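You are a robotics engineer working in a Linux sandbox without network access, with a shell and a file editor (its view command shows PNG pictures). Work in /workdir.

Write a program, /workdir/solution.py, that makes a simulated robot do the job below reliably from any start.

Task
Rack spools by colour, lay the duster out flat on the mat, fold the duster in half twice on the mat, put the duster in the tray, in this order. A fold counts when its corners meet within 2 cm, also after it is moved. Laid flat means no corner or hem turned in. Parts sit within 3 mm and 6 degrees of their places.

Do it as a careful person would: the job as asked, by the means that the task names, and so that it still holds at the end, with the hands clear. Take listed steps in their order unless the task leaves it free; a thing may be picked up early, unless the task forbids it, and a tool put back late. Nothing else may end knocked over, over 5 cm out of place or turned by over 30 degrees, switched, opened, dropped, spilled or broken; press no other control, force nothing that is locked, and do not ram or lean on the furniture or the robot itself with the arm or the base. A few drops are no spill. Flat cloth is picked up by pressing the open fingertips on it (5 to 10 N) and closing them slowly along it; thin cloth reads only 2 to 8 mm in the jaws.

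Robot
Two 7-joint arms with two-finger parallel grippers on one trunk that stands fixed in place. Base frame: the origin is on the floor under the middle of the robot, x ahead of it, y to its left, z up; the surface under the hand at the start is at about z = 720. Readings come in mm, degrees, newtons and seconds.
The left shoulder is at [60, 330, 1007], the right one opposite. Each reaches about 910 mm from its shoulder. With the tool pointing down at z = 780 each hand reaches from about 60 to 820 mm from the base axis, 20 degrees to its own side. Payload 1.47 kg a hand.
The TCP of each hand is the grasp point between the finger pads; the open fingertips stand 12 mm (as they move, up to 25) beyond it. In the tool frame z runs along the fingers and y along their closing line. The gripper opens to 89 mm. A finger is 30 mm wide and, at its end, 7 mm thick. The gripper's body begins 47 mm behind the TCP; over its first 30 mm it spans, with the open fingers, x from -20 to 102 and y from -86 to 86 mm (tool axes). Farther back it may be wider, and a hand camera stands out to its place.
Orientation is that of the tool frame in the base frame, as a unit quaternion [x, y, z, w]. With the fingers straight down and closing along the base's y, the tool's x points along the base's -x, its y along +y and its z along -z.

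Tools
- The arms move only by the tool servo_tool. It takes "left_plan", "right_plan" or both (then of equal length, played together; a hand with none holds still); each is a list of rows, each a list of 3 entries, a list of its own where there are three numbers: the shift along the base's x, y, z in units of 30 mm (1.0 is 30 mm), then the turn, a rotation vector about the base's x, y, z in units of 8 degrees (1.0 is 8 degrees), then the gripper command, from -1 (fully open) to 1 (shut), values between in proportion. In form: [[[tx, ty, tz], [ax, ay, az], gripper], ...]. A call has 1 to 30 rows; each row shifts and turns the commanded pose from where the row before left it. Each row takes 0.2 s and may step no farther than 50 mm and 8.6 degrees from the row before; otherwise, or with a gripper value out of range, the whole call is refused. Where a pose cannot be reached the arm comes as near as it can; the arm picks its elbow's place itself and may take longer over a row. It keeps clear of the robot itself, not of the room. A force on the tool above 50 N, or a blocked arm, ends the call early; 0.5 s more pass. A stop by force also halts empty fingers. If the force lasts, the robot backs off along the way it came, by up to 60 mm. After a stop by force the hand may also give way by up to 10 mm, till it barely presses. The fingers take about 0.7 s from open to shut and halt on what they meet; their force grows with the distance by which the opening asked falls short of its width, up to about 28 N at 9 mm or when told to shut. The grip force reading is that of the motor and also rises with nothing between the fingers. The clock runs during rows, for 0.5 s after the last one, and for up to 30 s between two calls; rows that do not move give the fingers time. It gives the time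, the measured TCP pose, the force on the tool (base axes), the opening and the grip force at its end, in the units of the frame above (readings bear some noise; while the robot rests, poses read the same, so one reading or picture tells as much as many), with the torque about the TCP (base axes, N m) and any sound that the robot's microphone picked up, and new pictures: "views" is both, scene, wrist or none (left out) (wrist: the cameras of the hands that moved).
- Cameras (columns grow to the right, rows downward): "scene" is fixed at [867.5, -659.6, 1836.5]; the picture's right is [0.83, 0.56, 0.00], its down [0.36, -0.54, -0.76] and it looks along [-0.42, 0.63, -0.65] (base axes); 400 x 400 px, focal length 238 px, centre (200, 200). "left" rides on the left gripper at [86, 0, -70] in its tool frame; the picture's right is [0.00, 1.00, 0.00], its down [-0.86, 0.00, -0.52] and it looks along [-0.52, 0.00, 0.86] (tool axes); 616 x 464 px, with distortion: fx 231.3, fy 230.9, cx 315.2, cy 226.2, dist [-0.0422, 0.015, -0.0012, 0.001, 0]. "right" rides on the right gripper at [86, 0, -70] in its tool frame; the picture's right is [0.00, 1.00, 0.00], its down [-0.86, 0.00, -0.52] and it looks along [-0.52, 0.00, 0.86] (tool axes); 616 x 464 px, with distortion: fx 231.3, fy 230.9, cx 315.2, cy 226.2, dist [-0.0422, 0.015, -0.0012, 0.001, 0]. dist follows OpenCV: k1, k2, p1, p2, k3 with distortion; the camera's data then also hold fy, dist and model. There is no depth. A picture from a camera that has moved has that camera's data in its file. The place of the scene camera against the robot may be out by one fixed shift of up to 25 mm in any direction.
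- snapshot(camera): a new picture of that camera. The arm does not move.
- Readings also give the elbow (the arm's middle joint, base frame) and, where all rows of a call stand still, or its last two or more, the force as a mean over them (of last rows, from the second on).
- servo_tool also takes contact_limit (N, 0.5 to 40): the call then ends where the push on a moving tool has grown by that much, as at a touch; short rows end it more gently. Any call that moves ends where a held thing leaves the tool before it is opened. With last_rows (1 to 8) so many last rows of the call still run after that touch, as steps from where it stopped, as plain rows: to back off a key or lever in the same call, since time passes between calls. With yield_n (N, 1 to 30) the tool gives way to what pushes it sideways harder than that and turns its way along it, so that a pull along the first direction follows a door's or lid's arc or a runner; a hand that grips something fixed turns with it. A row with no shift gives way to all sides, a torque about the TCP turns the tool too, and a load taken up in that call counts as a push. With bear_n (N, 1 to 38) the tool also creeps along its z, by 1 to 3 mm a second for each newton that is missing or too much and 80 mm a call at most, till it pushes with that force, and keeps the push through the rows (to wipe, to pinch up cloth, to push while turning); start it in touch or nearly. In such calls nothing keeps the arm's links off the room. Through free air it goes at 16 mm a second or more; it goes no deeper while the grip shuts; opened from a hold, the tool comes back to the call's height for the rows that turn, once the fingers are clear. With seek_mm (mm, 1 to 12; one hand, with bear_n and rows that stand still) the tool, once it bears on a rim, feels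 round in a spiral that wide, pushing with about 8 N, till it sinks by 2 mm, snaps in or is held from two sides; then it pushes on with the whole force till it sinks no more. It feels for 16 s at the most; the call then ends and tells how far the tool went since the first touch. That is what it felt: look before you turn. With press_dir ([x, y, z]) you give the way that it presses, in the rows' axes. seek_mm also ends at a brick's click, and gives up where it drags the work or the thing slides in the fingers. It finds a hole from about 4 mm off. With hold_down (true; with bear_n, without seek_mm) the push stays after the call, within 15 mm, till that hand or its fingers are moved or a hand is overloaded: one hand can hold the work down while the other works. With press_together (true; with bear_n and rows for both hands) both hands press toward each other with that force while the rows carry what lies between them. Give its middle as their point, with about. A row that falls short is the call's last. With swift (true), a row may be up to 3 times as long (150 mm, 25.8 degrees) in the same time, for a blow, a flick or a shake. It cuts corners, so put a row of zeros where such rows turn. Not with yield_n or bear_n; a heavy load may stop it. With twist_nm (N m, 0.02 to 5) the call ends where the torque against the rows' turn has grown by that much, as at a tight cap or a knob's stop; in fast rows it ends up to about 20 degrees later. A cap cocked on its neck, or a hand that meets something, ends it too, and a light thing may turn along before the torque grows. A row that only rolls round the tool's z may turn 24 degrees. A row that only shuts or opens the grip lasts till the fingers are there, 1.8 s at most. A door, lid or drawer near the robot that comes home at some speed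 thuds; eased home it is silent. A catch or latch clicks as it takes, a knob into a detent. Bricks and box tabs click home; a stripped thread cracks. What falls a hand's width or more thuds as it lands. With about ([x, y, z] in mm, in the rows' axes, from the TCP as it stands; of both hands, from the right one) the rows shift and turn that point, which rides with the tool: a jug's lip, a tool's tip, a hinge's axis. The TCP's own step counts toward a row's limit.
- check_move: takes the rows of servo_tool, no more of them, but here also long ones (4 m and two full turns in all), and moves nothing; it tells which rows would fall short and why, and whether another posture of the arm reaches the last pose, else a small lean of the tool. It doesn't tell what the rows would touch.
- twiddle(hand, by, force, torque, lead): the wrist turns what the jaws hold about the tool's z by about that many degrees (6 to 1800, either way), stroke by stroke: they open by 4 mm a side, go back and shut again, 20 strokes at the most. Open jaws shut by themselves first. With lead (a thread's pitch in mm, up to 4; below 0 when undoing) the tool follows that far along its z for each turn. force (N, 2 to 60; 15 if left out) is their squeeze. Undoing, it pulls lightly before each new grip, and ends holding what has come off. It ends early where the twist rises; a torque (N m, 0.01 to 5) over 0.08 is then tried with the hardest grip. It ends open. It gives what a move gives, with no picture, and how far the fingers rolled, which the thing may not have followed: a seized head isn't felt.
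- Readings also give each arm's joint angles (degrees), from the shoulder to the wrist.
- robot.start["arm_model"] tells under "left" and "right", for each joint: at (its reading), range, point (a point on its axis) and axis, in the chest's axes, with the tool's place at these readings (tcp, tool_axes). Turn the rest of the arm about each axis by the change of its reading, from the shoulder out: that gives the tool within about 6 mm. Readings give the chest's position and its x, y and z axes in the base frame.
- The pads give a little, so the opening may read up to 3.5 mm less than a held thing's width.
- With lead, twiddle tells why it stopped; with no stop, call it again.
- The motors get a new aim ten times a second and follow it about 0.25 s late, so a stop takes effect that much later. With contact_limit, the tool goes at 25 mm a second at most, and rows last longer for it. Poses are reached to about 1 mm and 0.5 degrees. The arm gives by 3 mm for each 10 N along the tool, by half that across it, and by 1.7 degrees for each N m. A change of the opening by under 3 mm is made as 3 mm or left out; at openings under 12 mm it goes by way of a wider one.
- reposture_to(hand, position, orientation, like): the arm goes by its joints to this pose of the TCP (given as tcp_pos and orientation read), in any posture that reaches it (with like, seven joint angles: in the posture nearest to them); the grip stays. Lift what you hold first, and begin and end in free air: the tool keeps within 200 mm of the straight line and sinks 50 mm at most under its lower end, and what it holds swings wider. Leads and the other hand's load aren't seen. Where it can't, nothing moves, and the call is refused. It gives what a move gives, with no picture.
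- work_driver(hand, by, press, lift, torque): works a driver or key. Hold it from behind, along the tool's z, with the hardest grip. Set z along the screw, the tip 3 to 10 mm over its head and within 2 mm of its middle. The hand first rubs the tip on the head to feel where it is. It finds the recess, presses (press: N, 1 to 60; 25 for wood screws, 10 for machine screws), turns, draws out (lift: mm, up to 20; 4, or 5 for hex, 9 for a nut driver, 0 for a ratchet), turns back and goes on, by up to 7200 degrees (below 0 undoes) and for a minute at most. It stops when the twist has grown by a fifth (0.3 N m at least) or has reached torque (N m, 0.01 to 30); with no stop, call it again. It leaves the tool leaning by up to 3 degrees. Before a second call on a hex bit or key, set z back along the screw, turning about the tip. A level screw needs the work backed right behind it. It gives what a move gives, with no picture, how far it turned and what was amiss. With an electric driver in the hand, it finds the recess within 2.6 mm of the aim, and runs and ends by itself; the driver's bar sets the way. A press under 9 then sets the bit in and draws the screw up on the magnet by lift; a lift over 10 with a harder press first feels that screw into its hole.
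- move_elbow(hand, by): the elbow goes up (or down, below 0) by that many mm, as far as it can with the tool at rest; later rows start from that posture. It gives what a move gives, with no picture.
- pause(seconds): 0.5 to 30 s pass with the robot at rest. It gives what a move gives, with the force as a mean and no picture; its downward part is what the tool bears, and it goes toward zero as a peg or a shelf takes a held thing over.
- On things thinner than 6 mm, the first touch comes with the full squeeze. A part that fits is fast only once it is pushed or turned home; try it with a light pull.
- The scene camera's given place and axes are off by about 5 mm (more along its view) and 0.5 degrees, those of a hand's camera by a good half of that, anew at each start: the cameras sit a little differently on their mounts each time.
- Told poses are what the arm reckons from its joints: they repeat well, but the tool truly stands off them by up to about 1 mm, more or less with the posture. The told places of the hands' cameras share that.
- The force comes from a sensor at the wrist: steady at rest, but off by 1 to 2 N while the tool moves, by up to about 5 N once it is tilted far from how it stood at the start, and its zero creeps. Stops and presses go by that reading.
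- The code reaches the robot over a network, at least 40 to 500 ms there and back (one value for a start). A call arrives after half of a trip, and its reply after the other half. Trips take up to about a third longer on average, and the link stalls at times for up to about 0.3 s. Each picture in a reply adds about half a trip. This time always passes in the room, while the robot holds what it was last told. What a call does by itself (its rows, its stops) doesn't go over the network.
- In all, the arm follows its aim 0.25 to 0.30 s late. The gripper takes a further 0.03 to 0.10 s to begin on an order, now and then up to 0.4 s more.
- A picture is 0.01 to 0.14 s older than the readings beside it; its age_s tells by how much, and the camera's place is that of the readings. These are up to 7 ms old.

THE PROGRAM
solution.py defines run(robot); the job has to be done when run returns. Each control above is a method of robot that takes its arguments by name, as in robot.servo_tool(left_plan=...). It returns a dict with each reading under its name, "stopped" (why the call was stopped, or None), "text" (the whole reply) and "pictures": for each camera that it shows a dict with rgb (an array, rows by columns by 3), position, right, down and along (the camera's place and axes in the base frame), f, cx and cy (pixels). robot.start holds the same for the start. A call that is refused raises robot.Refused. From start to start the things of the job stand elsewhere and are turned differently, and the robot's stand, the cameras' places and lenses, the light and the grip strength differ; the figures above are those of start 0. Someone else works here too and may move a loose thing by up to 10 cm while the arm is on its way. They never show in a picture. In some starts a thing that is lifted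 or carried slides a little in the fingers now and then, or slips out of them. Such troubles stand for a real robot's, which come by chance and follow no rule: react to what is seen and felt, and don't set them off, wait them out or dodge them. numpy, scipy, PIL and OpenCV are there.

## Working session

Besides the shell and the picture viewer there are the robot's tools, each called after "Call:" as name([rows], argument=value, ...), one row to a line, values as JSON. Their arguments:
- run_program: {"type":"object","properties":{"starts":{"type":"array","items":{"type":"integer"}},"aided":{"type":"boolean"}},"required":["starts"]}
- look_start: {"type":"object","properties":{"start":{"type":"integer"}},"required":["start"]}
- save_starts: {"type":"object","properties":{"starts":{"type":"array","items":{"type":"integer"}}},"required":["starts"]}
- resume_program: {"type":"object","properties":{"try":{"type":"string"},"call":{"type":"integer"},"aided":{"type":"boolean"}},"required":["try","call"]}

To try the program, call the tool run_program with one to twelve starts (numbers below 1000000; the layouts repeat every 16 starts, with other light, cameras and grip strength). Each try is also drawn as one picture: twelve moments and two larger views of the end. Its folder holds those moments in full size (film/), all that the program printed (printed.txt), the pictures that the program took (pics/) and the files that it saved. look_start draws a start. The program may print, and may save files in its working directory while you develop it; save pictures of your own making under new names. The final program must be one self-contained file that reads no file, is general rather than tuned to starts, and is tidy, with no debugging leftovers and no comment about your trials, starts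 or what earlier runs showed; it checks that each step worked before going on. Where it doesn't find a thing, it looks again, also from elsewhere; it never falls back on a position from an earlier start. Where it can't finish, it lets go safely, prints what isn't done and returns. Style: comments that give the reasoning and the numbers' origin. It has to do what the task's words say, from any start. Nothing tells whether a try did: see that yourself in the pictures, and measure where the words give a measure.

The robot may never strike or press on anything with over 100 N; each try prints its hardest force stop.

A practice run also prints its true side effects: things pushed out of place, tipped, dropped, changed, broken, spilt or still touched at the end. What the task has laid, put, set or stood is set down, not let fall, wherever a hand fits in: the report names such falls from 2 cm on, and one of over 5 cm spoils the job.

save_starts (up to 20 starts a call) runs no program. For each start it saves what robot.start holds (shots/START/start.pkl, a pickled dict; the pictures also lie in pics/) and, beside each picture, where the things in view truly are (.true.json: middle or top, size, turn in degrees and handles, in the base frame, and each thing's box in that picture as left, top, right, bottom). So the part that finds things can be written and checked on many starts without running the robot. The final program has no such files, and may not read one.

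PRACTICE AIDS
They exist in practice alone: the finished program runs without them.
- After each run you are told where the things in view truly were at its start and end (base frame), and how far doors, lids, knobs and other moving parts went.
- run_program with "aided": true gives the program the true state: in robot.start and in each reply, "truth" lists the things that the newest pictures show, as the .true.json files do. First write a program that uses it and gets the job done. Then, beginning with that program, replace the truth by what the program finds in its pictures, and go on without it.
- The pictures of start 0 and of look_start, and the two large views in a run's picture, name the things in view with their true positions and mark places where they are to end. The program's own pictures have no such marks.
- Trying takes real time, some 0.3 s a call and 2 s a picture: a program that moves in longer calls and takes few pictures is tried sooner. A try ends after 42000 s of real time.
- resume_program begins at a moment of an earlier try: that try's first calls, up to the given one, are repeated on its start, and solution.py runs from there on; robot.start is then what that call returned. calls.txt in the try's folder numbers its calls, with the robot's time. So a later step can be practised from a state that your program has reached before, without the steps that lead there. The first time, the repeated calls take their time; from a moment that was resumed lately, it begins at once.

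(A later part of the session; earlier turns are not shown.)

```bash
cd /workdir && cat dev/c_cloth_070.py | head -420
```

```text
# The duster's hems, long and short, as the cameras see them when it lies flat.
HEMS = np.array([291.0, 273.0])


class Duster:
    def __init__(self, arms, mat):
        self.arms, self.mat = arms, V(*mat[:2])
        self.tray = None

    def held(self, h):
        return self.arms.asked[h] == 0 and 1.5 < self.arms.gap(h) < 14

    def rise(self, *hands):
        arms = self.arms
        low = [h for h in hands if arms.pos(h)[2] < 825]
        if low:
            arms.move({h: dict(z=835, lean=lean_for(h, V(*arms.pos(h)[:2], 835), base=arms.yaw_lean(h)[1], limit=638)) for h in low})

    def survey(self, tag=""):
        self.rise(L, R)
        views = look_from(self.arms, {h: (*(self.mat + V(-45, 130 * SIDE[h])), 1070, 25 * SIDE[h]) for h in HANDS})
        o = Outline(views, self.mat)
        say_cloth("LOOK " + tag, o)  # dev
        return o

    def pinch_aim(self, h, xy, z, yaw, w):
        """Both fingertips must bear, so the hand leans only square to their closing line."""
        return tips_at(xy, z, yaw, lean_for(h, V(*xy, 750), along=direction(yaw), limit=634), w)

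    def can_pinch(self, h, xy, yaw, w):
        """Within reach, with the camera off the table and no finger on the tray's rim."""
        aim = self.pinch_aim(h, xy, MAT_Z, yaw, w)
        fingers = from_tray(self.tray, [xy + direction(yaw) * a + direction(yaw + 90) * b for a in (-15, 15) for b in (-w / 2 - 8, 0, w / 2 + 8)])
        return (yaw_room(h, yaw, xy) > 5 and -40 < aim["lean"] @ direction(yaw) < 19 and (fingers.max() < 102 or fingers.min() > 118)
                and all(stretch_of(h, aim["p"] + V(0, 0, up), aim["lean"]) < 644 for up in (0, 60)))

    def nip(self, spots, w):
        """spots: hand -> (xy, yaw). Presses the open fingertips on the cloth and shuts them slowly. Gives the hands that caught none."""
        arms = self.arms
        def aims(height):
            return {h: self.pinch_aim(h, xy, MAT_Z + height, yaw, w) for h, (xy, yaw) in spots.items()}
        still = {h: {} for h in spots}
        if any(arms.pos(h)[2] > 800 for h in spots):
            arms.travel(aims(85))
        else:
            arms.move({h: dict(d=V(0, 0, 15)) for h in spots}, {h: dict(w=w) for h in spots}, may_stop=True)
        arms.move(aims(26), aims(2) | {"step": 8})
        arms.move(still | {"rows": 3}, bear_n=7)
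        arms.move(still, {h: dict(w=18) for h in spots} | {"rows": 3}, {h: dict(w=0) for h in spots}, bear_n=7, may_stop=True)
        for _ in range(2):
            if any(arms.gap(h) > 14 for h in spots):
                arms.move({h: dict(w=0) for h in spots} | {"rows": 2}, bear_n=7, may_stop=True)
        say(f"pinch w{w}", spots)  # dev
        return [h for h in spots if not self.held(h)]

    def pinch(self, h, xy, yaw, w, onward):
        """After a miss, tries again a little farther in and wider."""
        for k in range(3):
            if not self.nip({h: (xy + onward * k, yaw)}, min(w + 5 * k, 84)):
                return
        raise Trouble("the fingers found no cloth")

    def carry(self, *legs, **options):
        hands = [h for h in HANDS if any(h in leg for leg in legs) and self.held(h)]
        self.arms.move(*legs, **options)
        if any(self.arms.gap(h) < 0.8 for h in hands):
            raise Trouble("the duster slipped")

    def hold_at(self, h, xy, height, yaw):
        """The aim for shut fingertips at this height over the mat, leaning only as far as the reach needs."""
        lean = lean_for(h, V(*xy, MAT_Z + height + 26))
        return dict(tips_at(xy, MAT_Z + height, yaw, lean, 0))

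    def let_go(self, *hands):
        self.arms.move({h: dict(w=40) for h in hands}, {h: {} for h in hands}, {h: dict(d=V(0, 0, 40)) for h in hands} | {"step": 15}, may_stop=True)
        self.rise(*hands)

    @staticmethod
    def arc(length):
        """(run, height) points that lay a hanging length down so that its end trails and nothing piles up."""
        return [(length * (np.sin(a) + 0.06 * a), 5 + length * np.cos(a) * (1 - 0.25 * np.sin(2 * a))) for a in np.radians(np.arange(0, 91, 15))]

    def tauten(self, most, back):
        """Draws the hands apart until the cloth pulls, then gives some slack again."""
        arms = self.arms
        u = unit((arms.tips(L) - arms.tips(R)) * [1, 1, 0])
        self.carry({h: dict(d=u * SIDE[h] * most / 2) for h in HANDS} | {"step": 2.5}, contact_limit=2.5, may_stop=True)
        say("taut", HANDS)  # dev
        self.carry({h: dict(d=-u * SIDE[h] * back / 2) for h in HANDS})
        return norm((arms.tips(L) - arms.tips(R))[:2])

    def glance(self, h, tag=""):
        """The outline as one hand sees it while the other keeps hold."""
        self.rise(h)
        p = V(*(self.mat + V(-70, 70 * SIDE[h])), 1030)
        self.arms.travel({h: dict(p=p, yaw=0, lean=lean_for(h, p), w=OPEN)}, {h: {}, "rows": 2}, views="wrist")
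        self.arms.tidy(h)
        o = Outline([self.arms.view(h)], self.mat)
        say_cloth(tag, o)  # dev
        return o

    def drag(self, strokes, force=3.0):
        """strokes: hand -> (from, to, yaw). Shut fingertips press lightly and take the top layer along; they slip once it is taut."""
        def aim(h, end, height):
            a, b, yaw = strokes[h]
            far = max((a, b), key=lambda q: norm(q - SHOULDER[h][:2]))
            return tips_at((a, b)[end], MAT_Z + height, yaw, lean_for(h, V(*far, 750), limit=632), 0)
        self.arms.travel({h: aim(h, 0, 90) for h in strokes})
        self.arms.move({h: aim(h, 0, 25) for h in strokes}, {h: aim(h, 0, 2) for h in strokes} | {"step": 8})
        self.arms.move({h: {} for h in strokes} | {"rows": 3}, bear_n=force)
        self.arms.move({h: dict(d=V(*(s[1] - s[0]), 0)) for h, s in strokes.items()}, step=5, bear_n=force, contact_limit=15, may_stop=True)
        say("drag", strokes)  # dev
        self.arms.move({h: dict(d=V(0, 0, 90)) for h in strokes})

    def park(self, h):
        self.rise(h)
        p = V(self.mat[0] - 120, SIDE[h] * max(SIDE[h] * self.mat[1] + 400, 250), 1000)
        self.arms.travel({h: dict(p=p, yaw=90 * SIDE[h], lean=(0, 0), w=OPEN)})
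        self.arms.tidy(h)

    def search(self):
        """Finds the duster anywhere on the bench, and gives its outline from straight above."""
        self.park(R)
        self.rise(L)
        for place in ((-60, 180), (-60, -50), (-60, 400), (80, 120)):
            try:
                o = Outline([look_down(self.arms, self.mat + place, 1100)], self.mat, TABLE_Z + 2)
                for back, z in ((0, 930), (40, 1030), (80, 1110))[int(o.area > 30000):]:
                    o = Outline([look_down(self.arms, o.centre - V(0, back), z)], self.mat, TABLE_Z + 2)
                    if o.whole:
                        break
                say_cloth("found", o)  # dev
                return o
            except Trouble:
                pass
        raise Trouble("the duster is not in sight")

    def corner_yaw(self, tip, inward):
        """The left hand's best yaw for a pinch that closes across this corner; None if it can't get there."""
        spot = tip + inward * 21
        yaws = (wind(L, heading(inward) + off, spot) for off in (0, 12, -12, 24, -24))
        return next((yaw for yaw in yaws if self.can_pinch(L, spot, yaw, 50)), None)

    def draw_out(self, tip, inward):
        """Slides a corner clear of the heap, so that the pinch takes no other layer with it. Gives the corner anew."""
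        end = tip - inward * 45
        if from_tray(self.tray, end) < 135 or not all(end - self.mat > (-215, -160)) or end[0] > self.mat[0] + 200:
            return tip, inward
        self.drag({L: (tip + inward * 14, end, self.corner_yaw(tip, inward))})
        o = Outline([look_down(self.arms, tip, 930)], self.mat, TABLE_Z + 2)
        tip = o.sharpen(max(o.rim, key=lambda c: -c @ inward - 0.3 * norm(c - end)))
        return tip, o.wedge(tip, 26)[0]

    def shake(self, hands, *ways):
        """Shakes out the folds that lock each other in the hanging cloth: quick jerks, then swings at its own pace of 0.8 s."""
        jerks, swings = (70, -140, 140, -140, 140, -140, 70), (70, -70, -70, 70) * 3
        steps = [way * s for way in ways for s in jerks] + [ways[0] * s for s in swings]
        self.carry(*[{h: dict(d=V(*d, 0)) for h in hands} for d in steps], step=149, swift=True)
        self.carry({h: {} for h in hands} | {"rows": 8})

    def trail(self, tip, inward):
        """Hangs the duster from the left hand by one tip and trails it over the mat; gives the far tip, which then is a corner."""
        arms, mat = self.arms, self.mat
        spot, yaw = tip + inward * 21, self.corner_yaw(tip, inward)
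        if yaw is None:
            raise Trouble("the hand can't get at a corner")
        self.pinch(L, spot, yaw, 40, inward * 6)
        hang = V(470, mat[1] + 20)
        lean = lean_for(L, V(*hang + (70, -70), MAT_Z + 456))
        self.carry({L: self.hold_at(L, spot, 50, yaw), "step": 20}, {L: self.hold_at(L, spot * 0.6 + hang * 0.4, 300, yaw)},
                   {L: tips_at(hang, MAT_Z + 430, 270, lean, 0)})
        self.shake([L], V(1, 0), V(0, 1))
        start = mat + V(-70, -100)
        self.carry({L: self.hold_at(L, start, 400, 270)}, *[{L: self.hold_at(L, start + V(0, run), height, 270)} for run, height in self.arc(350)], step=30)
        o = self.glance(R, "trail")
        held = arms.tips(L)[:2]
        tip = max(o.polygon, key=lambda c: norm(c - held) - 0.3 * max(o.wedge(c, 25)[1], 100))
        say(f"tip {tip.round()} angle {o.wedge(tip)[1]:.0f} length {norm(tip - held):.0f}")  # dev
        return tip, o.wedge(tip)[0]

    def double(self, o, least):
        """Takes two opposite corners, draws them apart and lays the duster down as a triangle; the left hand keeps hold."""
        arms, mat = self.arms, self.mat
        tip, inward = o.best_corner(lambda c: 500 * (self.corner_yaw(c, o.wedge(c, 26)[0]) is None))
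        say(f"corner {tip.round()} out {heading(-inward):.0f}")  # dev
        if self.corner_yaw(tip, inward) is not None:
            tip, inward = self.draw_out(tip, inward)
        for k in range(3):
            tip, inward = self.trail(tip, inward)
            if norm(tip - arms.tips(L)[:2]) > 310 - 25 * k:
                break
            self.let_go(L)
            self.park(R)
        else:
            raise Trouble("the duster stays bunched")
        spot = tip + inward * 22
        self.pinch(R, spot, wind(R, heading(-inward), spot), 56, inward * 8)
        span = norm((arms.tips(L) - arms.tips(R))[:2]) - 15

        def both(x, height):
            return {h: self.hold_at(h, mat + V(x, 35 + SIDE[h] * span / 2), height, {L: 270, R: -90}[h]) for h in HANDS}
        self.carry({h: dict(d=V(0, -SIDE[h] * 7, 40)) for h in HANDS} | {"step": 20}, both(min(520 - mat[0], 0), 250), step=30)
        span = self.tauten(max(400 - span, 20), 25)
        say(f"span {span + 25:.0f}")  # dev
        self.shake(HANDS, V(1, 0))
        self.carry(both(80, 240), *[both(80 - run, height) for run, height in self.arc(195)], step=30)
        if span + 25 < least:
            raise Trouble("the hands do not hold two corners")
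        self.let_go(R)

    def take_apex(self):
        """Two corners lie at the triangle's apex: swings the upper one aside about the held corner and pinches it. Gives the yaw."""
        first = self.glance(R, "triangle")
        apex = first.rim[np.argmax(first.rim[:, 0])]
        hem = unit(apex - self.arms.tips(L)[:2])
        spot = apex - hem * 90 - perp(hem) * 45
        for k in range(3):
            self.drag({R: (spot, spot + perp(hem) * (60 if k == 0 else 45), 0)})
            o = self.glance(R, "drawn")
            tip = o.sharpen(o.rim[np.argmax(o.rim @ (perp(hem) + 0.5 * hem))])
            clear = np.linalg.norm(first.rim - tip, axis=1).min()
            say(f"advance {clear:.0f}")  # dev
            if clear > 50 - 12 * k:
                inward = o.wedge(tip)[0]
                yaw = wind(R, heading(-perp(inward)), tip + inward * 41)
                self.pinch(R, tip + inward * 41, yaw, 48, inward * 4)
                return yaw
        raise Trouble("the upper corner does not come free")

    def spread(self, right_yaw):
        """Lifts the duster by the two neighbouring corners that the hands hold, and lays it out away from the robot."""
        arms, mat = self.arms, self.mat
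        grip, edge = arms.tips(L)[:2], (arms.tips(L) - arms.tips(R))[:2]
        span, turn = norm(edge) - 10, 87 - heading(edge)

        def both(xy, height, part, up):
            across = direction(87 - turn * (1 - part))
            at = {L: xy, R: xy - across * span}
            base = {L: -perp(across) * min(60 * up, np.degrees(np.arcsin(np.clip((xy[0] - 215) / 273, 0, 1)))), R: across * 45 * up}
            yaws = {L: 270 + turn * part, R: right_yaw + turn * part + 45 * up}
            z = {L: MAT_Z + height, R: MAT_Z + height - 25 * up}
            return {h: tips_at(at[h], z[h], yaws[h], lean_for(h, V(*at[h], z[h] + 26), base=base[h]), 0) for h in HANDS}
        hang, start = V(510, mat[1] + 146), mat + V(-157, 146)
        self.carry(both(grip, 60, 0, 0.1) | {"step": 20}, both((grip + hang) / 2, 200, 0.5, 0.6), both(hang, 320, 1, 1), step=30)
        span = self.tauten(max(280 - span, 20), 10)
        self.shake(HANDS, V(1, 0))
        arms.call("snapshot", camera="scene"); say_cloth("hanging")  # dev
        self.carry(both(start, 290, 1, 1), {h: {} for h in HANDS} | {"rows": 4})
        path = ((0, 262), (22, 225), (80, 190), (150, 155), (215, 112), (265, 62), (295, 15))
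        self.carry(*[both(start + V(run, 0), height, 1, height / 270) for run, height in path], step=30)
        self.carry({L: dict(z=arms.pos(L)[2] - 12), R: dict(d=V(-9, 9, -12)), "step": 6})
        self.unpinch(HANDS, 50)

    def open_up(self, o, least):
        self.double(o, least)
        self.spread(self.take_apex())

    def unpinch(self, hands, w=56, shift=0):
        """Opens the fingers while they press on the mat, so that they draw the pinched ridge flat again."""
        arms = self.arms
        arms.move({h: {} for h in hands} | {"rows": 3}, bear_n=5)
        say("bear", hands)  # dev
        arms.move({h: dict(w=36, d=shift * 0.6 + V(0, 0, -2.2)) for h in hands} | {"rows": 4}, {h: dict(w=w, d=shift * 0.4 + V(0, 0, -2.3)) for h in hands} | {"rows": 3}, may_stop=True)
        say("unpinch", hands)  # dev
        arms.move({h: dict(d=V(0, 0, 90)) for h in hands}, may_stop=True)

    def smooth(self):
        """Strokes the corners outward until the duster lies flat in the mat's middle. Gives its corners."""
        done = []
        for k in range(8):
            o = self.survey(f"smooth {k}")
            q, gaps, dents = o.frame()
            sides = np.linalg.norm(q - np.roll(q, -1, 0), axis=1)
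            hems = HEMS if sides[0] + sides[2] > sides[1] + sides[3] else HEMS[::-1]
            home = self.mat + V(0, 20) + SQUARE * (hems / 2 + 2)
            off = home.mean(0) - q.mean(0)
            placed = max(abs(q - self.mat).max(0)) < 178 and norm(off) < 25 and off[1] < 18
            fault = max(gaps.max() - 2, dents.max(), (np.tile(hems, 2) - sides).max() / 2)
            say(f"sides {sides.round()} gaps {gaps.round()} dents {dents.round()} off {off.round()} fault {fault:.1f}")  # dev
            if placed and fault < 4 + 0.5 * k:
                return q
            if o.area < 0.6 * HEMS.prod() or k == 7:
                break
            tips = o.corners()
            if norm(off) > 25 or (not placed and fault < 12):
                pair, moves = (0, 3) if off[0] < 0 else (1, 2), home - tips
            else:
                turn = heading(V(np.sum(SQUARE * hems * tips), np.sum((SQUARE * hems)[:, ::-1] * (-1, 1) * tips)))
                axes = np.array([direction(turn), direction(turn + 90)])
                moves = (np.maximum(hems / 2 + 4 - SQUARE * ((tips - tips.mean(0)) @ axes.T), 0) * SQUARE) @ axes
                pair = max(((0, 2), (1, 3)), key=lambda p: sum(norm(moves[i]) for i in p) * (0.5 if [p] == done[-1:] else 1))
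            say(f"pair {pair}")  # dev
            done.append(pair)
            spots = {i: tips[i] + o.wedge(tips[i])[0] * 18 for i in pair}
            self.drag_both([(spots[i], self.mat + np.clip(spots[i] + moves[i] - self.mat, -170, 170)) for i in pair])
        raise Trouble("the duster does not come flat")

    def drag_both(self, strokes):
        right, left = sorted(strokes, key=lambda s: s[0][1])
        if min(norm(left[end] - right[end]) for end in (0, 1)) < 180:
            raise Trouble("the hands have no room side by side")
        self.drag({h: (a, b, azimuth(h, a) + SIDE[h] * 25) for h, (a, b) in ((L, left), (R, right))})

    def sweep_off(self, h, way):
        """Lets go of a crease and slides off it, so that the fingers take no cloth up with them."""
        self.arms.move({h: dict(w=30)}, {h: {}}, {h: dict(d=V(*(way * 35), 0))}, {h: dict(d=V(0, 0, 80))}, step=15, may_stop=True)

    def take_middles(self, q):
        """Pinches the middles of the side hems. A miss may have dragged the hem, so that hand looks again. Gives the hands' yaws."""
        missed, yaw = HANDS, {}
        for k in range(3):
            spots = {}
            for h in missed:
                near, far = (q if k == 0 else self.glance(h, "missed").corners())[[3, 2] if h == L else [0, 1]]
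                across = perp(unit(q[1] - q[0] + q[2] - q[3]))
                xy = (near + far) / 2 - across * SIDE[h] * 14
                yaw[h] = wind(h, heading(across), xy)
                spots[h] = xy, yaw[h]
            missed = self.nip(spots, 56 + 3 * k)
            if not missed:
                return yaw
        raise Trouble("the fingers do not catch a hem")

    def fold_once(self, q):
        arms = self.arms
        yaw = self.take_middles(q)
        half = norm(q[1] - q[0] + q[2] - q[3]) / 4 + 2.5
        span = norm((arms.tips(L) - arms.tips(R))[:2])
        self.carry({h: dict(d=V(0, 0, half - 28)) for h in HANDS}, step=20)

        def both(run, height):
            return {h: self.hold_at(h, self.mat + V(run - 170, 33 + SIDE[h] * span / 2), height, wind(h, 90, self.mat)) for h in HANDS}
        angles = np.radians(np.arange(15, 91, 15))
        self.carry(both(0, half - 13), *[both((half - 23) * np.sin(a) + 25 * a, 8 + (half - 23) * np.cos(a)) for a in angles], step=20)
        self.sweep_off(R, V(1, 0))
        o = self.glance(R, "fold 1")
        q = o.corners()
        depth = np.ptp(o.rim[abs(o.rim[:, 1] - q[0][1] - 45) < 25] @ perp(unit(q[3] - q[0])))
        say(f"width {norm(q[3] - q[0]):.0f} depth {depth:.0f} right {norm(q[1] - q[0]):.0f}")  # dev
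        if abs(norm(q[3] - q[0]) + 2 * depth - HEMS.sum()) > 30:
            raise Trouble("the first fold is askew")
        return q[0], q[3]

    def fold_again(self, right, left):
        arms = self.arms
        v = unit(left - right)
        u = -perp(v)
        grip, yaw = arms.tips(L)[:2], arms.yaw_lean(L)[0]
        radius = (grip - (left + right) / 2) @ v + 1
        turn = []
        for deg in range(15, 181, 15):
            c, s = direction(deg)
            xy = grip + v * radius * (c - 1) + u * (5 * deg / 180 - radius * s * np.cos(np.radians(25)))
            turn.append({L: self.hold_at(L, xy, 8 + radius * s * np.sin(np.radians(25)), yaw + deg)})
        self.park(R)
        self.carry(*turn, step=20, turn=6)
        self.sweep_off(L, u)

    def packet(self, xy):
        """Looks at the twice folded duster about this spot. Gives its outline, if that still is a quarter of the whole."""
        self.rise(L)
        o = Outline([look_down(self.arms, xy, 950)], self.mat, MAT_Z + 4)
        if norm(o.centre - xy) > 45:
            o = Outline([look_down(self.arms, o.centre, 950)], self.mat, MAT_Z + 4)
        size = sorted(cv2.minAreaRect(o.rim.astype(np.float32))[1])
        say_cloth(f"packet {np.round(size)} fill {o.area / np.prod(size):.2f}", o)  # dev
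        if max(size - HEMS[::-1] / 2) > 20 or not 0.86 < o.area / (HEMS.prod() / 4) < 1.14:
            raise Trouble("the duster is not folded in four")
        return o

    def stow(self):
        arms = self.arms
        xy = self.mat + V(-80, -35)
        for _ in range(4):
            self.tray = find_tray(arms, self.mat)
            o = self.packet(xy)
            if from_tray(self.tray, o.rim).max() < 106:
                return
            q = o.corners()
            way = unit(q[2] - q[0])
            spot = q[2] - way * 22
            yaw = wind(L, heading(-way), spot)
            if not self.can_pinch(L, spot, yaw, 84):
                break
            self.pinch(L, spot, yaw, 84, -way * 2)
            path = unit(self.tray[:2] - o.centre)
            goal = self.tray[:2] + unit(path + 0.2 * way) * (norm(q[2] - q[0]) / 2 - 20)
            run = norm(goal - spot)
            try:
                self.carry(*[{L: self.hold_at(L, goal + (spot - goal) * min(left / run, 1), height, yaw)} for left, height in ((run - 20, 45), (70, 45), (20, 22), (0, 5))], step=15)
                xy = self.tray[:2]
            except Trouble:
                xy = arms.tips(L)[:2] - path * 80
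            self.let_go(L)
        raise Trouble("the duster does not go into the tray")

    def put_aside(self):
        """After trouble: lowers what the hands still hold onto the mat, and lets go."""
        arms = self.arms
        high = [h for h in HANDS if self.held(h) and arms.tips(h)[2] > MAT_Z + 25]
        try:
            if high:
                arms.move({h: self.hold_at(h, self.mat + V(-50, 20 + 120 * SIDE[h]), 15, arms.yaw_lean(h)[0]) for h in high}, step=20, may_stop=True)
        except Trouble:
            pass
        for h in HANDS:
            try:
                if arms.pos(h)[2] < 825 or arms.asked[h] == 0:
                    self.let_go(h)
            except Trouble:
                pass

    def fold_and_stow(self):
        """True once the duster is seen folded in the tray. After any trouble it starts anew from how the duster then lies."""
        for attempt in range(10):
            try:
                if self.tray is None:
                    self.tray = find_tray(self.arms, self.mat)
```

```bash
cd /workdir && tail -n +420 dev/c_cloth_070.py; diff dev/c_cloth_070.py src/c_cloth.py; cat src/b_see.py src/c_bench.py
```

```text
                    self.tray = find_tray(self.arms, self.mat)
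                o = self.search()
                if o.area < 0.74 * HEMS.prod() or attempt % 2:
                    self.open_up(o, 365 - 10 * max(attempt - 2, 0))
                self.fold_again(*self.fold_once(self.smooth()))
                self.stow()
                return True
            except Trouble as trouble:
                say("TROUBLE " + str(trouble), HANDS)  # dev
                self.put_aside()
        return False
226,228c226,228
<                 inward = o.wedge(tip)[0]
<                 yaw = wind(R, heading(-perp(inward)), tip + inward * 41)
<                 self.pinch(R, tip + inward * 41, yaw, 48, inward * 4)
---
>                 inward = o.wedge(tip, 26)[0]
>                 yaw = wind(R, heading(inward), tip)
>                 self.pinch(R, tip + inward * 21, yaw, 40, inward * 6)
236c236
<         span, turn = norm(edge) - 10, 87 - heading(edge)
---
>         span, turn = norm(edge) - 10, 90 - heading(edge)
239,244c239,242
<             across = direction(87 - turn * (1 - part))
<             at = {L: xy, R: xy - across * span}
<             base = {L: -perp(across) * min(60 * up, np.degrees(np.arcsin(np.clip((xy[0] - 215) / 273, 0, 1)))), R: across * 45 * up}
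<             yaws = {L: 270 + turn * part, R: right_yaw + turn * part + 45 * up}
<             z = {L: MAT_Z + height, R: MAT_Z + height - 25 * up}
<             return {h: tips_at(at[h], z[h], yaws[h], lean_for(h, V(*at[h], z[h] + 26), base=base[h]), 0) for h in HANDS}
---
>             across = direction(90 - turn * (1 - part))
>             at, yaw = {L: xy, R: xy - across * span}, {L: 270 + turn * part, R: right_yaw + turn * part}
>             lean = -perp(across) * min(60 * up, np.degrees(np.arcsin(np.clip((xy[0] - 215) / 273, 0, 1))))
>             return {h: tips_at(at[h], MAT_Z + height, yaw[h], lean_for(h, V(*at[h], MAT_Z + height + 26), base=lean), 0) for h in HANDS}
253c251
<         self.carry({L: dict(z=arms.pos(L)[2] - 12), R: dict(d=V(-9, 9, -12)), "step": 6})
---
>         self.carry(both(start + V(295, 0), 3, 1, 0), step=6)
287,288c285,288
<             if norm(off) > 25 or (not placed and fault < 12):
<                 pair, moves = (0, 3) if off[0] < 0 else (1, 2), home - tips
---
>             moves = home - tips
>             near, far = -moves[[0, 3], 0].mean(), moves[[1, 2], 0].mean()
>             if near > 15 or (far > 15 and near < -12) or (not placed and fault < 12):
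>                 pair = (0, 3) if (near > 15 or near > far) and done[-1:] != [(0, 3)] else (1, 2)


def level(xy, z):
    xy = np.asarray(xy, float)
    return np.concatenate([xy, np.full(xy.shape[:-1] + (1,), z)], -1)


class View:
    """One picture with its camera: maps between pixels and the base frame."""

    def __init__(self, pic, mount=(0, 0, 0, 0, 0, 0)):
        """mount: how far the camera sits off its told place, in its own axes: three shifts (mm), three turns (degrees)."""
        self.rgb = np.asarray(pic["rgb"])
        told = np.array([pic["right"], pic["down"], pic["along"]], float)
        self.eye = V(*pic["position"]) + V(*mount[:3]) @ told
        self.axes = Rot.from_rotvec(mount[3:], degrees=True).as_matrix().T @ told
        self.K = np.array([[pic["f"], 0, pic["cx"] - 0.5], [0, pic.get("fy", pic["f"]), pic["cy"] - 0.5], [0, 0, 1.0]])
        self.dist = np.array(pic.get("dist", np.zeros(5)), float)

    def pixels(self, pts):
        q = (np.asarray(pts, float) - self.eye) @ self.axes.T
        depth = np.maximum(q[..., 2], 1e-6)
        x, y = q[..., 0] / depth, q[..., 1] / depth
        outside = x * x + y * y > 4.0
        x, y = np.where(outside, 3.0, x), np.where(outside, 3.0, y)
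        r2 = x * x + y * y
        k1, k2, p1, p2, k3 = self.dist
        k = 1 + r2 * (k1 + r2 * (k2 + r2 * k3))
        u = x * k + 2 * p1 * x * y + p2 * (r2 + 2 * x * x)
        v = y * k + p1 * (r2 + 2 * y * y) + 2 * p2 * x * y
        return np.stack([self.K[0, 0] * u + self.K[0, 2], self.K[1, 1] * v + self.K[1, 2]], -1)

    def rays(self, px):
        n = cv2.undistortPointsIter(np.asarray(px, float).reshape(-1, 1, 2), self.K, self.dist, None, None, (3, 20, 1e-9)).reshape(-1, 2)
        return np.c_[n, np.ones(len(n))] @ self.axes

    def on_plane(self, px, z):
        d = self.rays(px)
        return self.eye + d * ((z - self.eye[2]) / d[:, 2])[:, None]

    def sample(self, pts):
        """The colours at these points of the room (an array of rows by columns by 3), and which of them the picture shows."""
        px = self.pixels(pts).astype(np.float32)
        return cv2.remap(self.rgb, px, None, cv2.INTER_CUBIC), cv2.remap(self.clear(), px, None, cv2.INTER_LINEAR) == 255

    def clear(self):
        """Pixels that the hand's own open fingers and body leave free."""
        v, u = np.indices(self.rgb.shape[:2])
        du, dv = abs(u - self.K[0, 2]), v - self.K[1, 2]
        return ((dv < 35) | ((du < 66) & (dv < 170))).astype(np.uint8) * 255


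class Plan:
    """A grid on a level z, rows along x and columns along y, onto which pictures are redrawn as seen from straight above."""

    def __init__(self, centre, half, z, scale=1.0):
        half = np.broadcast_to(half, 2)
        self.z, self.scale = z, scale
        self.origin = np.asarray(centre[:2], float) - half
        self.xy = np.stack(np.meshgrid(*[self.origin[i] + scale * np.arange(int(2 * half[i] / scale) + 1) for i in (0, 1)], indexing="ij"), -1)

    def draw(self, view):
        """The picture on this grid, and where it shows anything."""
        return view.sample(level(self.xy, self.z))

    def mm(self, col_row):
        return self.origin + self.scale * np.asarray(col_row, float)[..., ::-1]

    def cell(self, xy):
        return ((np.asarray(xy, float)[..., :2] - self.origin) / self.scale)[..., ::-1]


def yellowness(rgb):
    c = rgb.astype(np.float32) + 4
    return (c[..., 0] + c[..., 1] - 2 * c[..., 2]) / c.sum(-1)


def largest(mask):
    n, label, stats, _ = cv2.connectedComponentsWithStats(mask.astype(np.uint8))
    return label == 1 + np.argmax(stats[1:, 4]) if n > 1 else mask


class Outline:
    """The duster's shape on the table, from one or two pictures."""

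    def __init__(self, views, mat, z=724.5):
        self.plan = plan = Plan(mat[:2] + V(0, 170), (320, 440), z)
        votes, seen = 0, 0
        for view in views:
            rgb, clear = plan.draw(view)
            soft = cv2.GaussianBlur(rgb, (0, 0), 1.0)
            votes = votes + (clear & (yellowness(soft) > 0.28) & (soft[..., 1] > 0.62 * soft[..., 0]))
            seen = seen + clear.astype(int)
        mask = cv2.morphologyEx(((votes == seen) & (seen > 0)).astype(np.uint8), cv2.MORPH_OPEN, np.ones((3, 3)))
        rims = cv2.findContours(mask, cv2.RETR_EXTERNAL, cv2.CHAIN_APPROX_NONE)[0]
        if not rims or max(map(cv2.contourArea, rims)) < 3000:
            raise Trouble("the duster is not in view")
        rim = max(rims, key=cv2.contourArea)
        self.mask = cv2.drawContours(np.zeros_like(mask), [rim], -1, 1, -1)
        self.area = float(self.mask.sum())
        self.whole = not np.any(cv2.dilate(self.mask, np.ones((7, 7))) & (seen == 0))
        self.centre = plan.xy[self.mask > 0].mean(0)
        self.depth = cv2.distanceTransform(self.mask, cv2.DIST_L2, 5)
        self.rim = plan.mm(rim[:, 0])
        self.polygon = plan.mm(cv2.approxPolyDP(rim, 6.0, True)[:, 0])
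        if cv2.contourArea(self.polygon.astype(np.float32), True) < 0:
            self.polygon = self.polygon[::-1]

    def inside(self, xy):
        """How far a point lies within the outline, 0 if outside."""
        c, r = np.round(self.plan.cell(xy)).astype(int)
        return float(self.depth[r, c]) if 0 <= r < self.depth.shape[0] and 0 <= c < self.depth.shape[1] else 0.0

    def wedge(self, tip, radius=40):
        """The way into the cloth from a point of the rim, and the angle that the cloth fills there."""
        pts = self.plan.xy[self.mask > 0]
        near = pts[np.linalg.norm(pts - tip, axis=1) < radius]
        return unit(near.mean(0) - tip), len(near) / (np.pi * radius ** 2) * 360

    def corners(self):
        """The four rim points that span the most: near right, far right, far left, near left."""
        hull = cv2.approxPolyDP(cv2.convexHull(self.rim.astype(np.float32)), 1.5, True)[:, 0].astype(float)
        quads = hull[np.array(list(combinations(range(len(hull)), 4)))]
        d1, d2 = quads[:, 2] - quads[:, 0], quads[:, 3] - quads[:, 1]
        quad = quads[np.argmax(abs(d1[:, 0] * d2[:, 1] - d1[:, 1] * d2[:, 0]))]
        quad = quad[np.argsort([heading(c - quad.mean(0)) for c in quad])]
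        return np.roll(quad, -np.argmax([np.sum(np.roll(quad, -k, 0) * SQUARE) for k in range(4)]), 0)

    def best_corner(self, cost=lambda c: 0):
        """The rim point most like a true corner: square close up and farther in, and standing well out. With the way in from it."""
        def fault(c):
            return abs(self.wedge(c, 12)[1] - 100) + abs(self.wedge(c, 26)[1] - 90) - 0.25 * norm(c - self.centre) + cost(c)
        tip = min(map(self.sharpen, self.polygon), key=fault)
        return tip, self.wedge(tip, 26)[0]

    def sharpen(self, rough):
        """The very tip of the bend near this point of the rim."""
        inward = self.wedge(rough, 26)[0]
        return min(self.rim[np.linalg.norm(self.rim - rough, axis=1) < 10], key=lambda c: c @ inward)

    def frame(self):
        """Where the straight lines along the four sides cross, and how far the rim falls short of each crossing and each side."""
        quad, lines, dents = self.corners(), [], []
        for a, b in zip(quad, np.roll(quad, -1, 0)):
            u = unit(b - a)
            along, inward = (self.rim - a) @ u, (self.rim - a) @ perp(u)
            side = (along > 12) & (along < norm(b - a) - 12) & (abs(inward) < 45)
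            if side.sum() < 20:
                return quad, np.full(4, 99.0), np.full(4, 99.0)
            keep = side
            for _ in range(4):
                line = np.polyfit(along[keep], inward[keep], 1)
                off = inward - np.polyval(line, along)
                keep = side & (off < np.percentile(off[side], 60) + 0.5)
            lines.append((a + perp(u) * line[1], u + perp(u) * line[0]))
            dents.append(off[side].max())
        quad = np.array([p + d * np.linalg.solve(np.c_[d, -e], q - p)[0] for (p, d), (q, e) in zip(lines, np.roll(lines, 1, 0))])
        return quad, np.linalg.norm(self.rim - quad[:, None], axis=2).min(1), np.array(dents)


RIM_Z = MAT_Z - 1.5


def blueness(rgb):
    c = rgb.astype(np.float32) + 4
    return (c[..., 2] - c[..., 0]) / c.sum(-1)


def rough_mat(views):
    """The big blue square on the table: x, y, turn and half side, good to some millimetres. None if it isn't seen whole."""
    plan = Plan((600, 0), (400, 700), MAT_Z, 3.0)
    mask = np.zeros(plan.xy.shape[:2], bool)
    for view in views:
        rgb, clear = plan.draw(view)
        blue = cv2.GaussianBlur(blueness(rgb), (0, 0), 1.0)
        mask |= clear & (blue > np.median(blue[clear]) + 0.08) & (rgb[..., 1] > rgb[..., 0])
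    mask = cv2.morphologyEx(mask.astype(np.uint8), cv2.MORPH_OPEN, np.ones((9, 9)))
    for rim in sorted(cv2.findContours(mask, cv2.RETR_EXTERNAL, cv2.CHAIN_APPROX_NONE)[0], key=cv2.contourArea, reverse=True):
        centre, size, turn = cv2.minAreaRect(plan.mm(rim[:, 0]).astype(np.float32))
        if 300 < min(size) and max(size) < 1.1 * min(size) and 9 * cv2.contourArea(rim) > 0.7 * size[0] * size[1]:
            return V(*centre, (turn + 45) % 90 - 45, np.mean(size) / 2)
    return None


def mat_edges(view, mat):
    """Pixels on the mat's four sides, with the side's number. Mat and table differ most in red."""
    across = np.arange(-14, 14.1, 0.5)
    found = []
    for side in range(4):
        out = direction(mat[2] + 90 * side)
        xy = mat[:2] + np.arange(15 - mat[3], mat[3] - 14, 10)[:, None, None] * perp(out) + (mat[3] + across)[:, None] * out
        rgb, clear = view.sample(level(xy, RIM_Z))
        red = cv2.blur(rgb[..., 0].astype(np.float32), (3, 1))
        for i in np.flatnonzero(clear.all(1)):
            k = 8 + np.argmax(red[i, 12:-4] - red[i, 4:-12])
            inner, outer = rgb[i, k - 8:k - 5].mean(0), rgb[i, k + 6:k + 9].mean(0)
            if outer[0] > 1.4 * inner[0] and blueness(inner) > blueness(outer) + 0.08 and yellowness(outer) < 0.2:
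                share = np.clip((red[i, k - 6:k + 7] - inner[0]) / (outer[0] - inner[0]), 0, 1)
                found.append((*view.pixels(level(xy[i, k] + out * 0.5 * (6.5 - share.sum()), RIM_Z)), side))
    return np.array(found).reshape(-1, 3)


def fit_mounts(shots, mat):
    """The two cameras' mounts and the mat that make its sides fall together in all pictures. shots: (hand, picture)."""
    edges = [mat_edges(View(pic), mat) for _, pic in shots]

    def misses(q):
        out = [q[:12] / np.tile([3, 3, 3, 0.4, 0.4, 0.4], 2)]
        for (h, pic), e in zip(shots, edges):
            if len(e):
                xy = View(pic, q[:12].reshape(2, 6)[HANDS.index(h)]).on_plane(e[:, :2], RIM_Z)[:, :2]
                out.append(np.sum((xy - q[12:14]) * direction(q[14] + 90 * e[:, 2]).T, 1) - q[15])
        return np.concatenate(out)
    fit = least_squares(misses, np.r_[np.zeros(12), mat], loss="soft_l1", f_scale=0.7, diff_step=1e-4)
    miss = abs(fit.fun[12:])
    log("calibration", np.round(fit.x, 2).tolist(), [len(e) for e in edges], np.percentile(miss, [50, 90]).round(2))  # dev
    if len(miss) < 200 or np.median(miss) > 1.0:
        raise Trouble("the mat's sides do not agree between the pictures")
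    return dict(zip(HANDS, fit.x[:12].reshape(2, 6))), fit.x[12:]


def look_from(arms, places):
    """places: hand -> (x, y, z, yaw). The still rows let the arm come to rest, as a picture is older than its pose."""
    aims = {}
    for h, (*p, yaw) in places.items():
        room = np.clip((yaw - azimuth(h, p)) * SIDE[h], 20, 340)
        aims[h] = dict(p=V(*p), yaw=azimuth(h, p) + room * SIDE[h], lean=lean_for(h, p), w=OPEN)
    arms.travel(aims, {h: {} for h in aims} | {"rows": 4}, views="wrist")
    for h in places:
        if places[h][2] > 990:
            arms.tidy(h)
    return [arms.view(h) for h in places]


def find_mat(arms):
    """Finds the mat and, from its sides as seen from three ways and heights, how the hand cameras truly sit."""
    for x, y in ((480, 0), (520, 200), (520, -200)):
        mat = rough_mat(look_from(arms, {h: (x, y + 200 * SIDE[h], 1130, 0) for h in HANDS}))
        if mat is not None:
            break
    else:
        raise Trouble("no mat is in sight")
    shots = [(h, arms.pictures[h]) for h in HANDS]
    for ahead, aside, z, yaw in ((10, 160, 1000, 170), (-30, 130, 880, 270)):
        look_from(arms, {h: (mat[0] + ahead, mat[1] + aside * SIDE[h], z, yaw * SIDE[h]) for h in HANDS})
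        shots += [(h, arms.pictures[h]) for h in HANDS]
    arms.mount, mat = fit_mounts(shots, mat)
    return mat


TRAY_SIDE, TRAY_RIM_Z = 225.0, 742.0


def tray_in(view, mat):
    """The red square in this picture, drawn at the height of its rim: x, y and turn. None if it isn't seen whole."""
    plan = Plan(mat[:2] + V(50, 250), (330, 450), TRAY_RIM_Z, 1.5)
    rgb, clear = plan.draw(view)
    c = cv2.GaussianBlur(rgb, (0, 0), 1.0).astype(np.float32) + 4
    red = clear & (c[..., 0] - c[..., 1] > 0.28 * c.sum(-1))
    for rim in cv2.findContours(red.astype(np.uint8), cv2.RETR_EXTERNAL, cv2.CHAIN_APPROX_NONE)[0]:
        centre, size, turn = cv2.minAreaRect(plan.mm(rim[:, 0]).astype(np.float32))
        if max(abs(V(*size) - TRAY_SIDE)) < 25:
            return V(*centre, (turn + 45) % 90 - 45)
    return None


def look_down(arms, xy, z):
    """The left camera's picture of this spot from nearly straight above."""
    return look_from(arms, {L: (xy[0], xy[1] + 30, z, 90)})[0]


def find_tray(arms, mat):
    """From straight above only the rim shows in the tray's outline, so a first sight from anywhere is followed by one from there."""
    for place in ((60, 300), (0, 150), (0, 450), (100, 0)):
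        tray = tray_in(look_down(arms, mat[:2] + place, 1080), mat)
        if tray is not None and (tray := tray_in(look_down(arms, tray, 980), mat)) is not None:
            say(f"tray {tray.round(1)}")  # dev
            return tray
    raise Trouble("the tray is not in sight")


def from_tray(tray, xy):
    """How far points lie from the tray's middle along its sides, whichever way is farther; 105 mm is its inner wall."""
    d = np.asarray(xy, float) - tray[:2]
    return np.maximum(abs(d @ direction(tray[2])), abs(d @ direction(tray[2] + 90)))
```

```bash
cd /workdir && cat src/z_dev.py src/r1.py src/r3.py mk.sh dev/res.sh dev/sm.py dev/top.py
```

```text
# ---- development hooks
import json, time
_T0 = time.time()
_state = dict(n=0, truth=None, arms=None)


def log(*a):
    with open("log.txt", "a") as f:
        print(*a, file=f)


def _save(name, p, truth):
    open("p" + name + ".png", "wb").write(cv2.imencode(".png", np.asarray(p["rgb"])[:, :, ::-1])[1].tobytes())
    d = {k: (v.tolist() if hasattr(v, "tolist") else v) for k, v in p.items() if k != "rgb"}
    d["truth"] = truth
    d["mount"] = _state["arms"].mount.get(name.split("_")[1], np.zeros(6)).tolist()
    d["tag"] = _state.get("tag", "")
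    json.dump(d, open("p" + name + ".json", "w"))


_call = Arms.call


def _traced(self, name, **kw):
    r = _call(self, name, **kw)
    _state["n"] += 1
    _state["arms"] = self
    if r.get("pictures"):
        _state["truth"] = r.get("truth")
        for c, p in r["pictures"].items():
            _save(f"{_state['n'] + 1:03d}_{c}", p, r.get("truth"))
    if name not in ("snapshot", "check_move"):
        extra = [l for l in r["text"].split("\n") if not l.startswith(("left_", "right_", "chest", "t:", "left joints", "right joints", "stops so far"))]
        if extra and extra[0] != "taken":
            log("   !", _state["n"] + 1, " ".join(extra)[:300])
    return r


Arms.call = _traced


def truth(name, src=None):
    return [x for x in (src or _state["truth"] or []) if x["name"] == name]


def say(tag, hands=()):
    a = _state["arms"]
    s = f"[{_state['n'] + 1} t={a.last['t']:.0f}] {tag}"
    for h in hands:
        y, l = a.yaw_lean(h)
        s += f" | {h[0]} {np.round(a.pos(h)).astype(int).tolist()} y{y:.0f} l{l[0]:.0f},{l[1]:.0f} F{a.last[h + '_ft_force']} g{a.gap(h)}"
    log(s)


def say_cloth(tag, o=None):
    d = truth("duster")
    s = f"{tag}" + (f" area {o.area / 1000:.1f}" if o is not None else "")
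    if d:
        d = d[0]
        s += f" open {d['lies_open']} top {d['top_z']:.0f} " + str([[int(v) for v in c] for c in d["own_corners"]]).replace(" ", "")
    say(s)


def say_spool(tag):
    a = _state["arms"]
    s = tag
    for t in (_state["truth"] or []):
        if t["name"] == "spool" and "centre" in t and norm(V(*t["centre"]) - a.pos(R)) < 45:
            s += f" true {(V(*t['centre']) - a.pos(R)).round(1)} tilt {t.get('tilt')}"
    say(s + f" g{a.gap(R)}")


def run(robot):
    arms = Arms(robot)
    _state["arms"] = arms
    mat = find_mat(arms)
    cloth = Duster(arms, mat)
    cloth.park(L)
    say(f"SPOOLS {Spools(arms, mat).rack_all()}")
    say(f"DUSTER {cloth.fold_and_stow()}")
    c = V(*truth("duster")[0]["own_corners"][0])[:2]
    for yaw in (60, 150):
        look_from(arms, {L: (*(c + V(20, 20) + 10 * direction(yaw)), 860, yaw)})
    cloth.park(L)


def run(robot):
    arms = Arms(robot)
    _state["arms"] = arms
    mat = find_mat(arms)
    cloth = Duster(arms, mat)
    cloth.tray = find_tray(arms, cloth.mat)
    for attempt in range(2):
        try:
            o = cloth.search()
            cloth.open_up(o, 355)
            cloth.smooth()
            say("FLAT")
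            break
        except Trouble as trouble:
            say("TROUBLE " + str(trouble), HANDS)
            cloth.put_aside()
            if "flat" in str(trouble):
                break
#!/bin/bash
cd /workdir/src; cat a_core.py b_see.py $(ls c_*.py d_*.py e_*.py 2>/dev/null) z_dev.py "$@" > ../solution.py; python3 -m py_compile ../solution.py && echo built
#!/bin/bash
# res.sh RUN START body.py : builds a solution for resume_program with that try's calibration
cd /workdir
python3 - "$@" <<'P'
import sys,re
r,s,body=sys.argv[1:4]
L=open(f'runs/{r}_start{s}/log.txt').read()
c=re.search(r'calibration (\[.*?\])',L).group(1); t=re.search(r'\] tray \[(.*?)\]',L)
t=[float(x) for x in t.group(1).split()] if t else None
open('src/_res.py','w').write(f'''

def start_up(robot):
    arms = Arms(robot)
    _state["arms"] = arms
    q = V(*{c})
    log("calibration", q.tolist())
    arms.mount = dict(zip(HANDS, q[:12].reshape(2, 6)))
    cloth = Duster(arms, q[12:])
    cloth.tray = V(*{t})
    say(f"tray {{cloth.tray}}")
    return arms, cloth
'''+open(body).read())
P
./mk.sh _res.py
import sys,re,glob
# compact log: sm.py RUN [starts]
r=sys.argv[1]; ds=[f'runs/{r}_start{s}' for s in sys.argv[2:]] or sorted(glob.glob(f'runs/{r}_start*'),key=lambda d:int(d.split('start')[-1]))
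for d in ds:
    out=f"== {d.split('start')[-1]}:"
    for l in open(d+'/log.txt'):
        m=re.match(r'\[(\d+) t=\d+\] (.*)',l)
        if not m:
            if l.startswith('   !') and 'changed by as much' not in l: out+=' !'+re.sub(r'\s+',' ',l[4:])[:60].strip()
            continue
        n,t=m.groups(); op=re.search(r'open ([\d.]+)',t); op=op.group(1).lstrip('0') if op else ''
        if t.startswith('found'): out+=f'\n  @{n} {op}'
        elif t.startswith('tip'): out+=' len'+t.split('length ')[1]
        elif t.startswith('pinch'): out+=' g'+'/'.join(re.findall(r' g([\d.]+)',t))
        elif t.startswith('span'): out+=' '+t.replace(' ','')
        elif t.startswith('triangle'): out+=f' tri@{n}'
        elif t.startswith('advance'): out+=' adv'+t.split()[1]
        elif t.startswith('LOOK'): out+=f' @{n}={op}'
        elif t.startswith('sides'): out+='/f'+str(round(float(t.split('fault ')[1])))
        elif t.startswith('pair'): out+=' p'+''.join(re.findall(r'\d',t))
        elif t.startswith('roll'): out+=' roll'+t.split()[2]
        elif t.startswith('fold 1'): out+=f' F1@{n}'
        elif t.startswith('packet'):
            c=eval(t[t.index('[['):]) if '[[' in t else None
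            import numpy as np
            out+=f' pk@{n}'+(f'={max(np.linalg.norm(np.subtract(a,b)) for a in c for b in c):.0f}' if c else '')
        elif t.startswith('TROUBLE'): out+=' X('+t[8:].split(' |')[0].replace('the ','')[:32]+')'
        elif t.startswith(('FLAT','DUSTER','SPOOLS','*')): out+=' '+t.split(' |')[0]
    print(out)
exec(open('/workdir/dev/off.py').read())
# top.py cols scale files : top views around the mat
cols,sc=int(sys.argv[1]),float(sys.argv[2])
T=[]
for f in files(sys.argv[3:]):
    v=load(f); d=tr(v,'duster'); m=mat_of(os.path.dirname(f))
    pl=Plan(m+V(0,25),(230,245),724,sc); im=pl.draw(v)[0]
    s=os.path.dirname(f).split('start')[-1]+' '+os.path.basename(f)[1:4]
    if d:
        d=d[0]
        for i,c in enumerate(d['own_corners']): mark(im,pl,v.on_plane(v.pixels(c),724)[0],txt=f'{i}')
        s+=f" {d['lies_open']} t{d['top_z']-723:.0f}"
    cv2.putText(im,s,(3,im.shape[0]-6),0,.45,(255,255,255),1)
    T.append(im)
show(T,cols)
```

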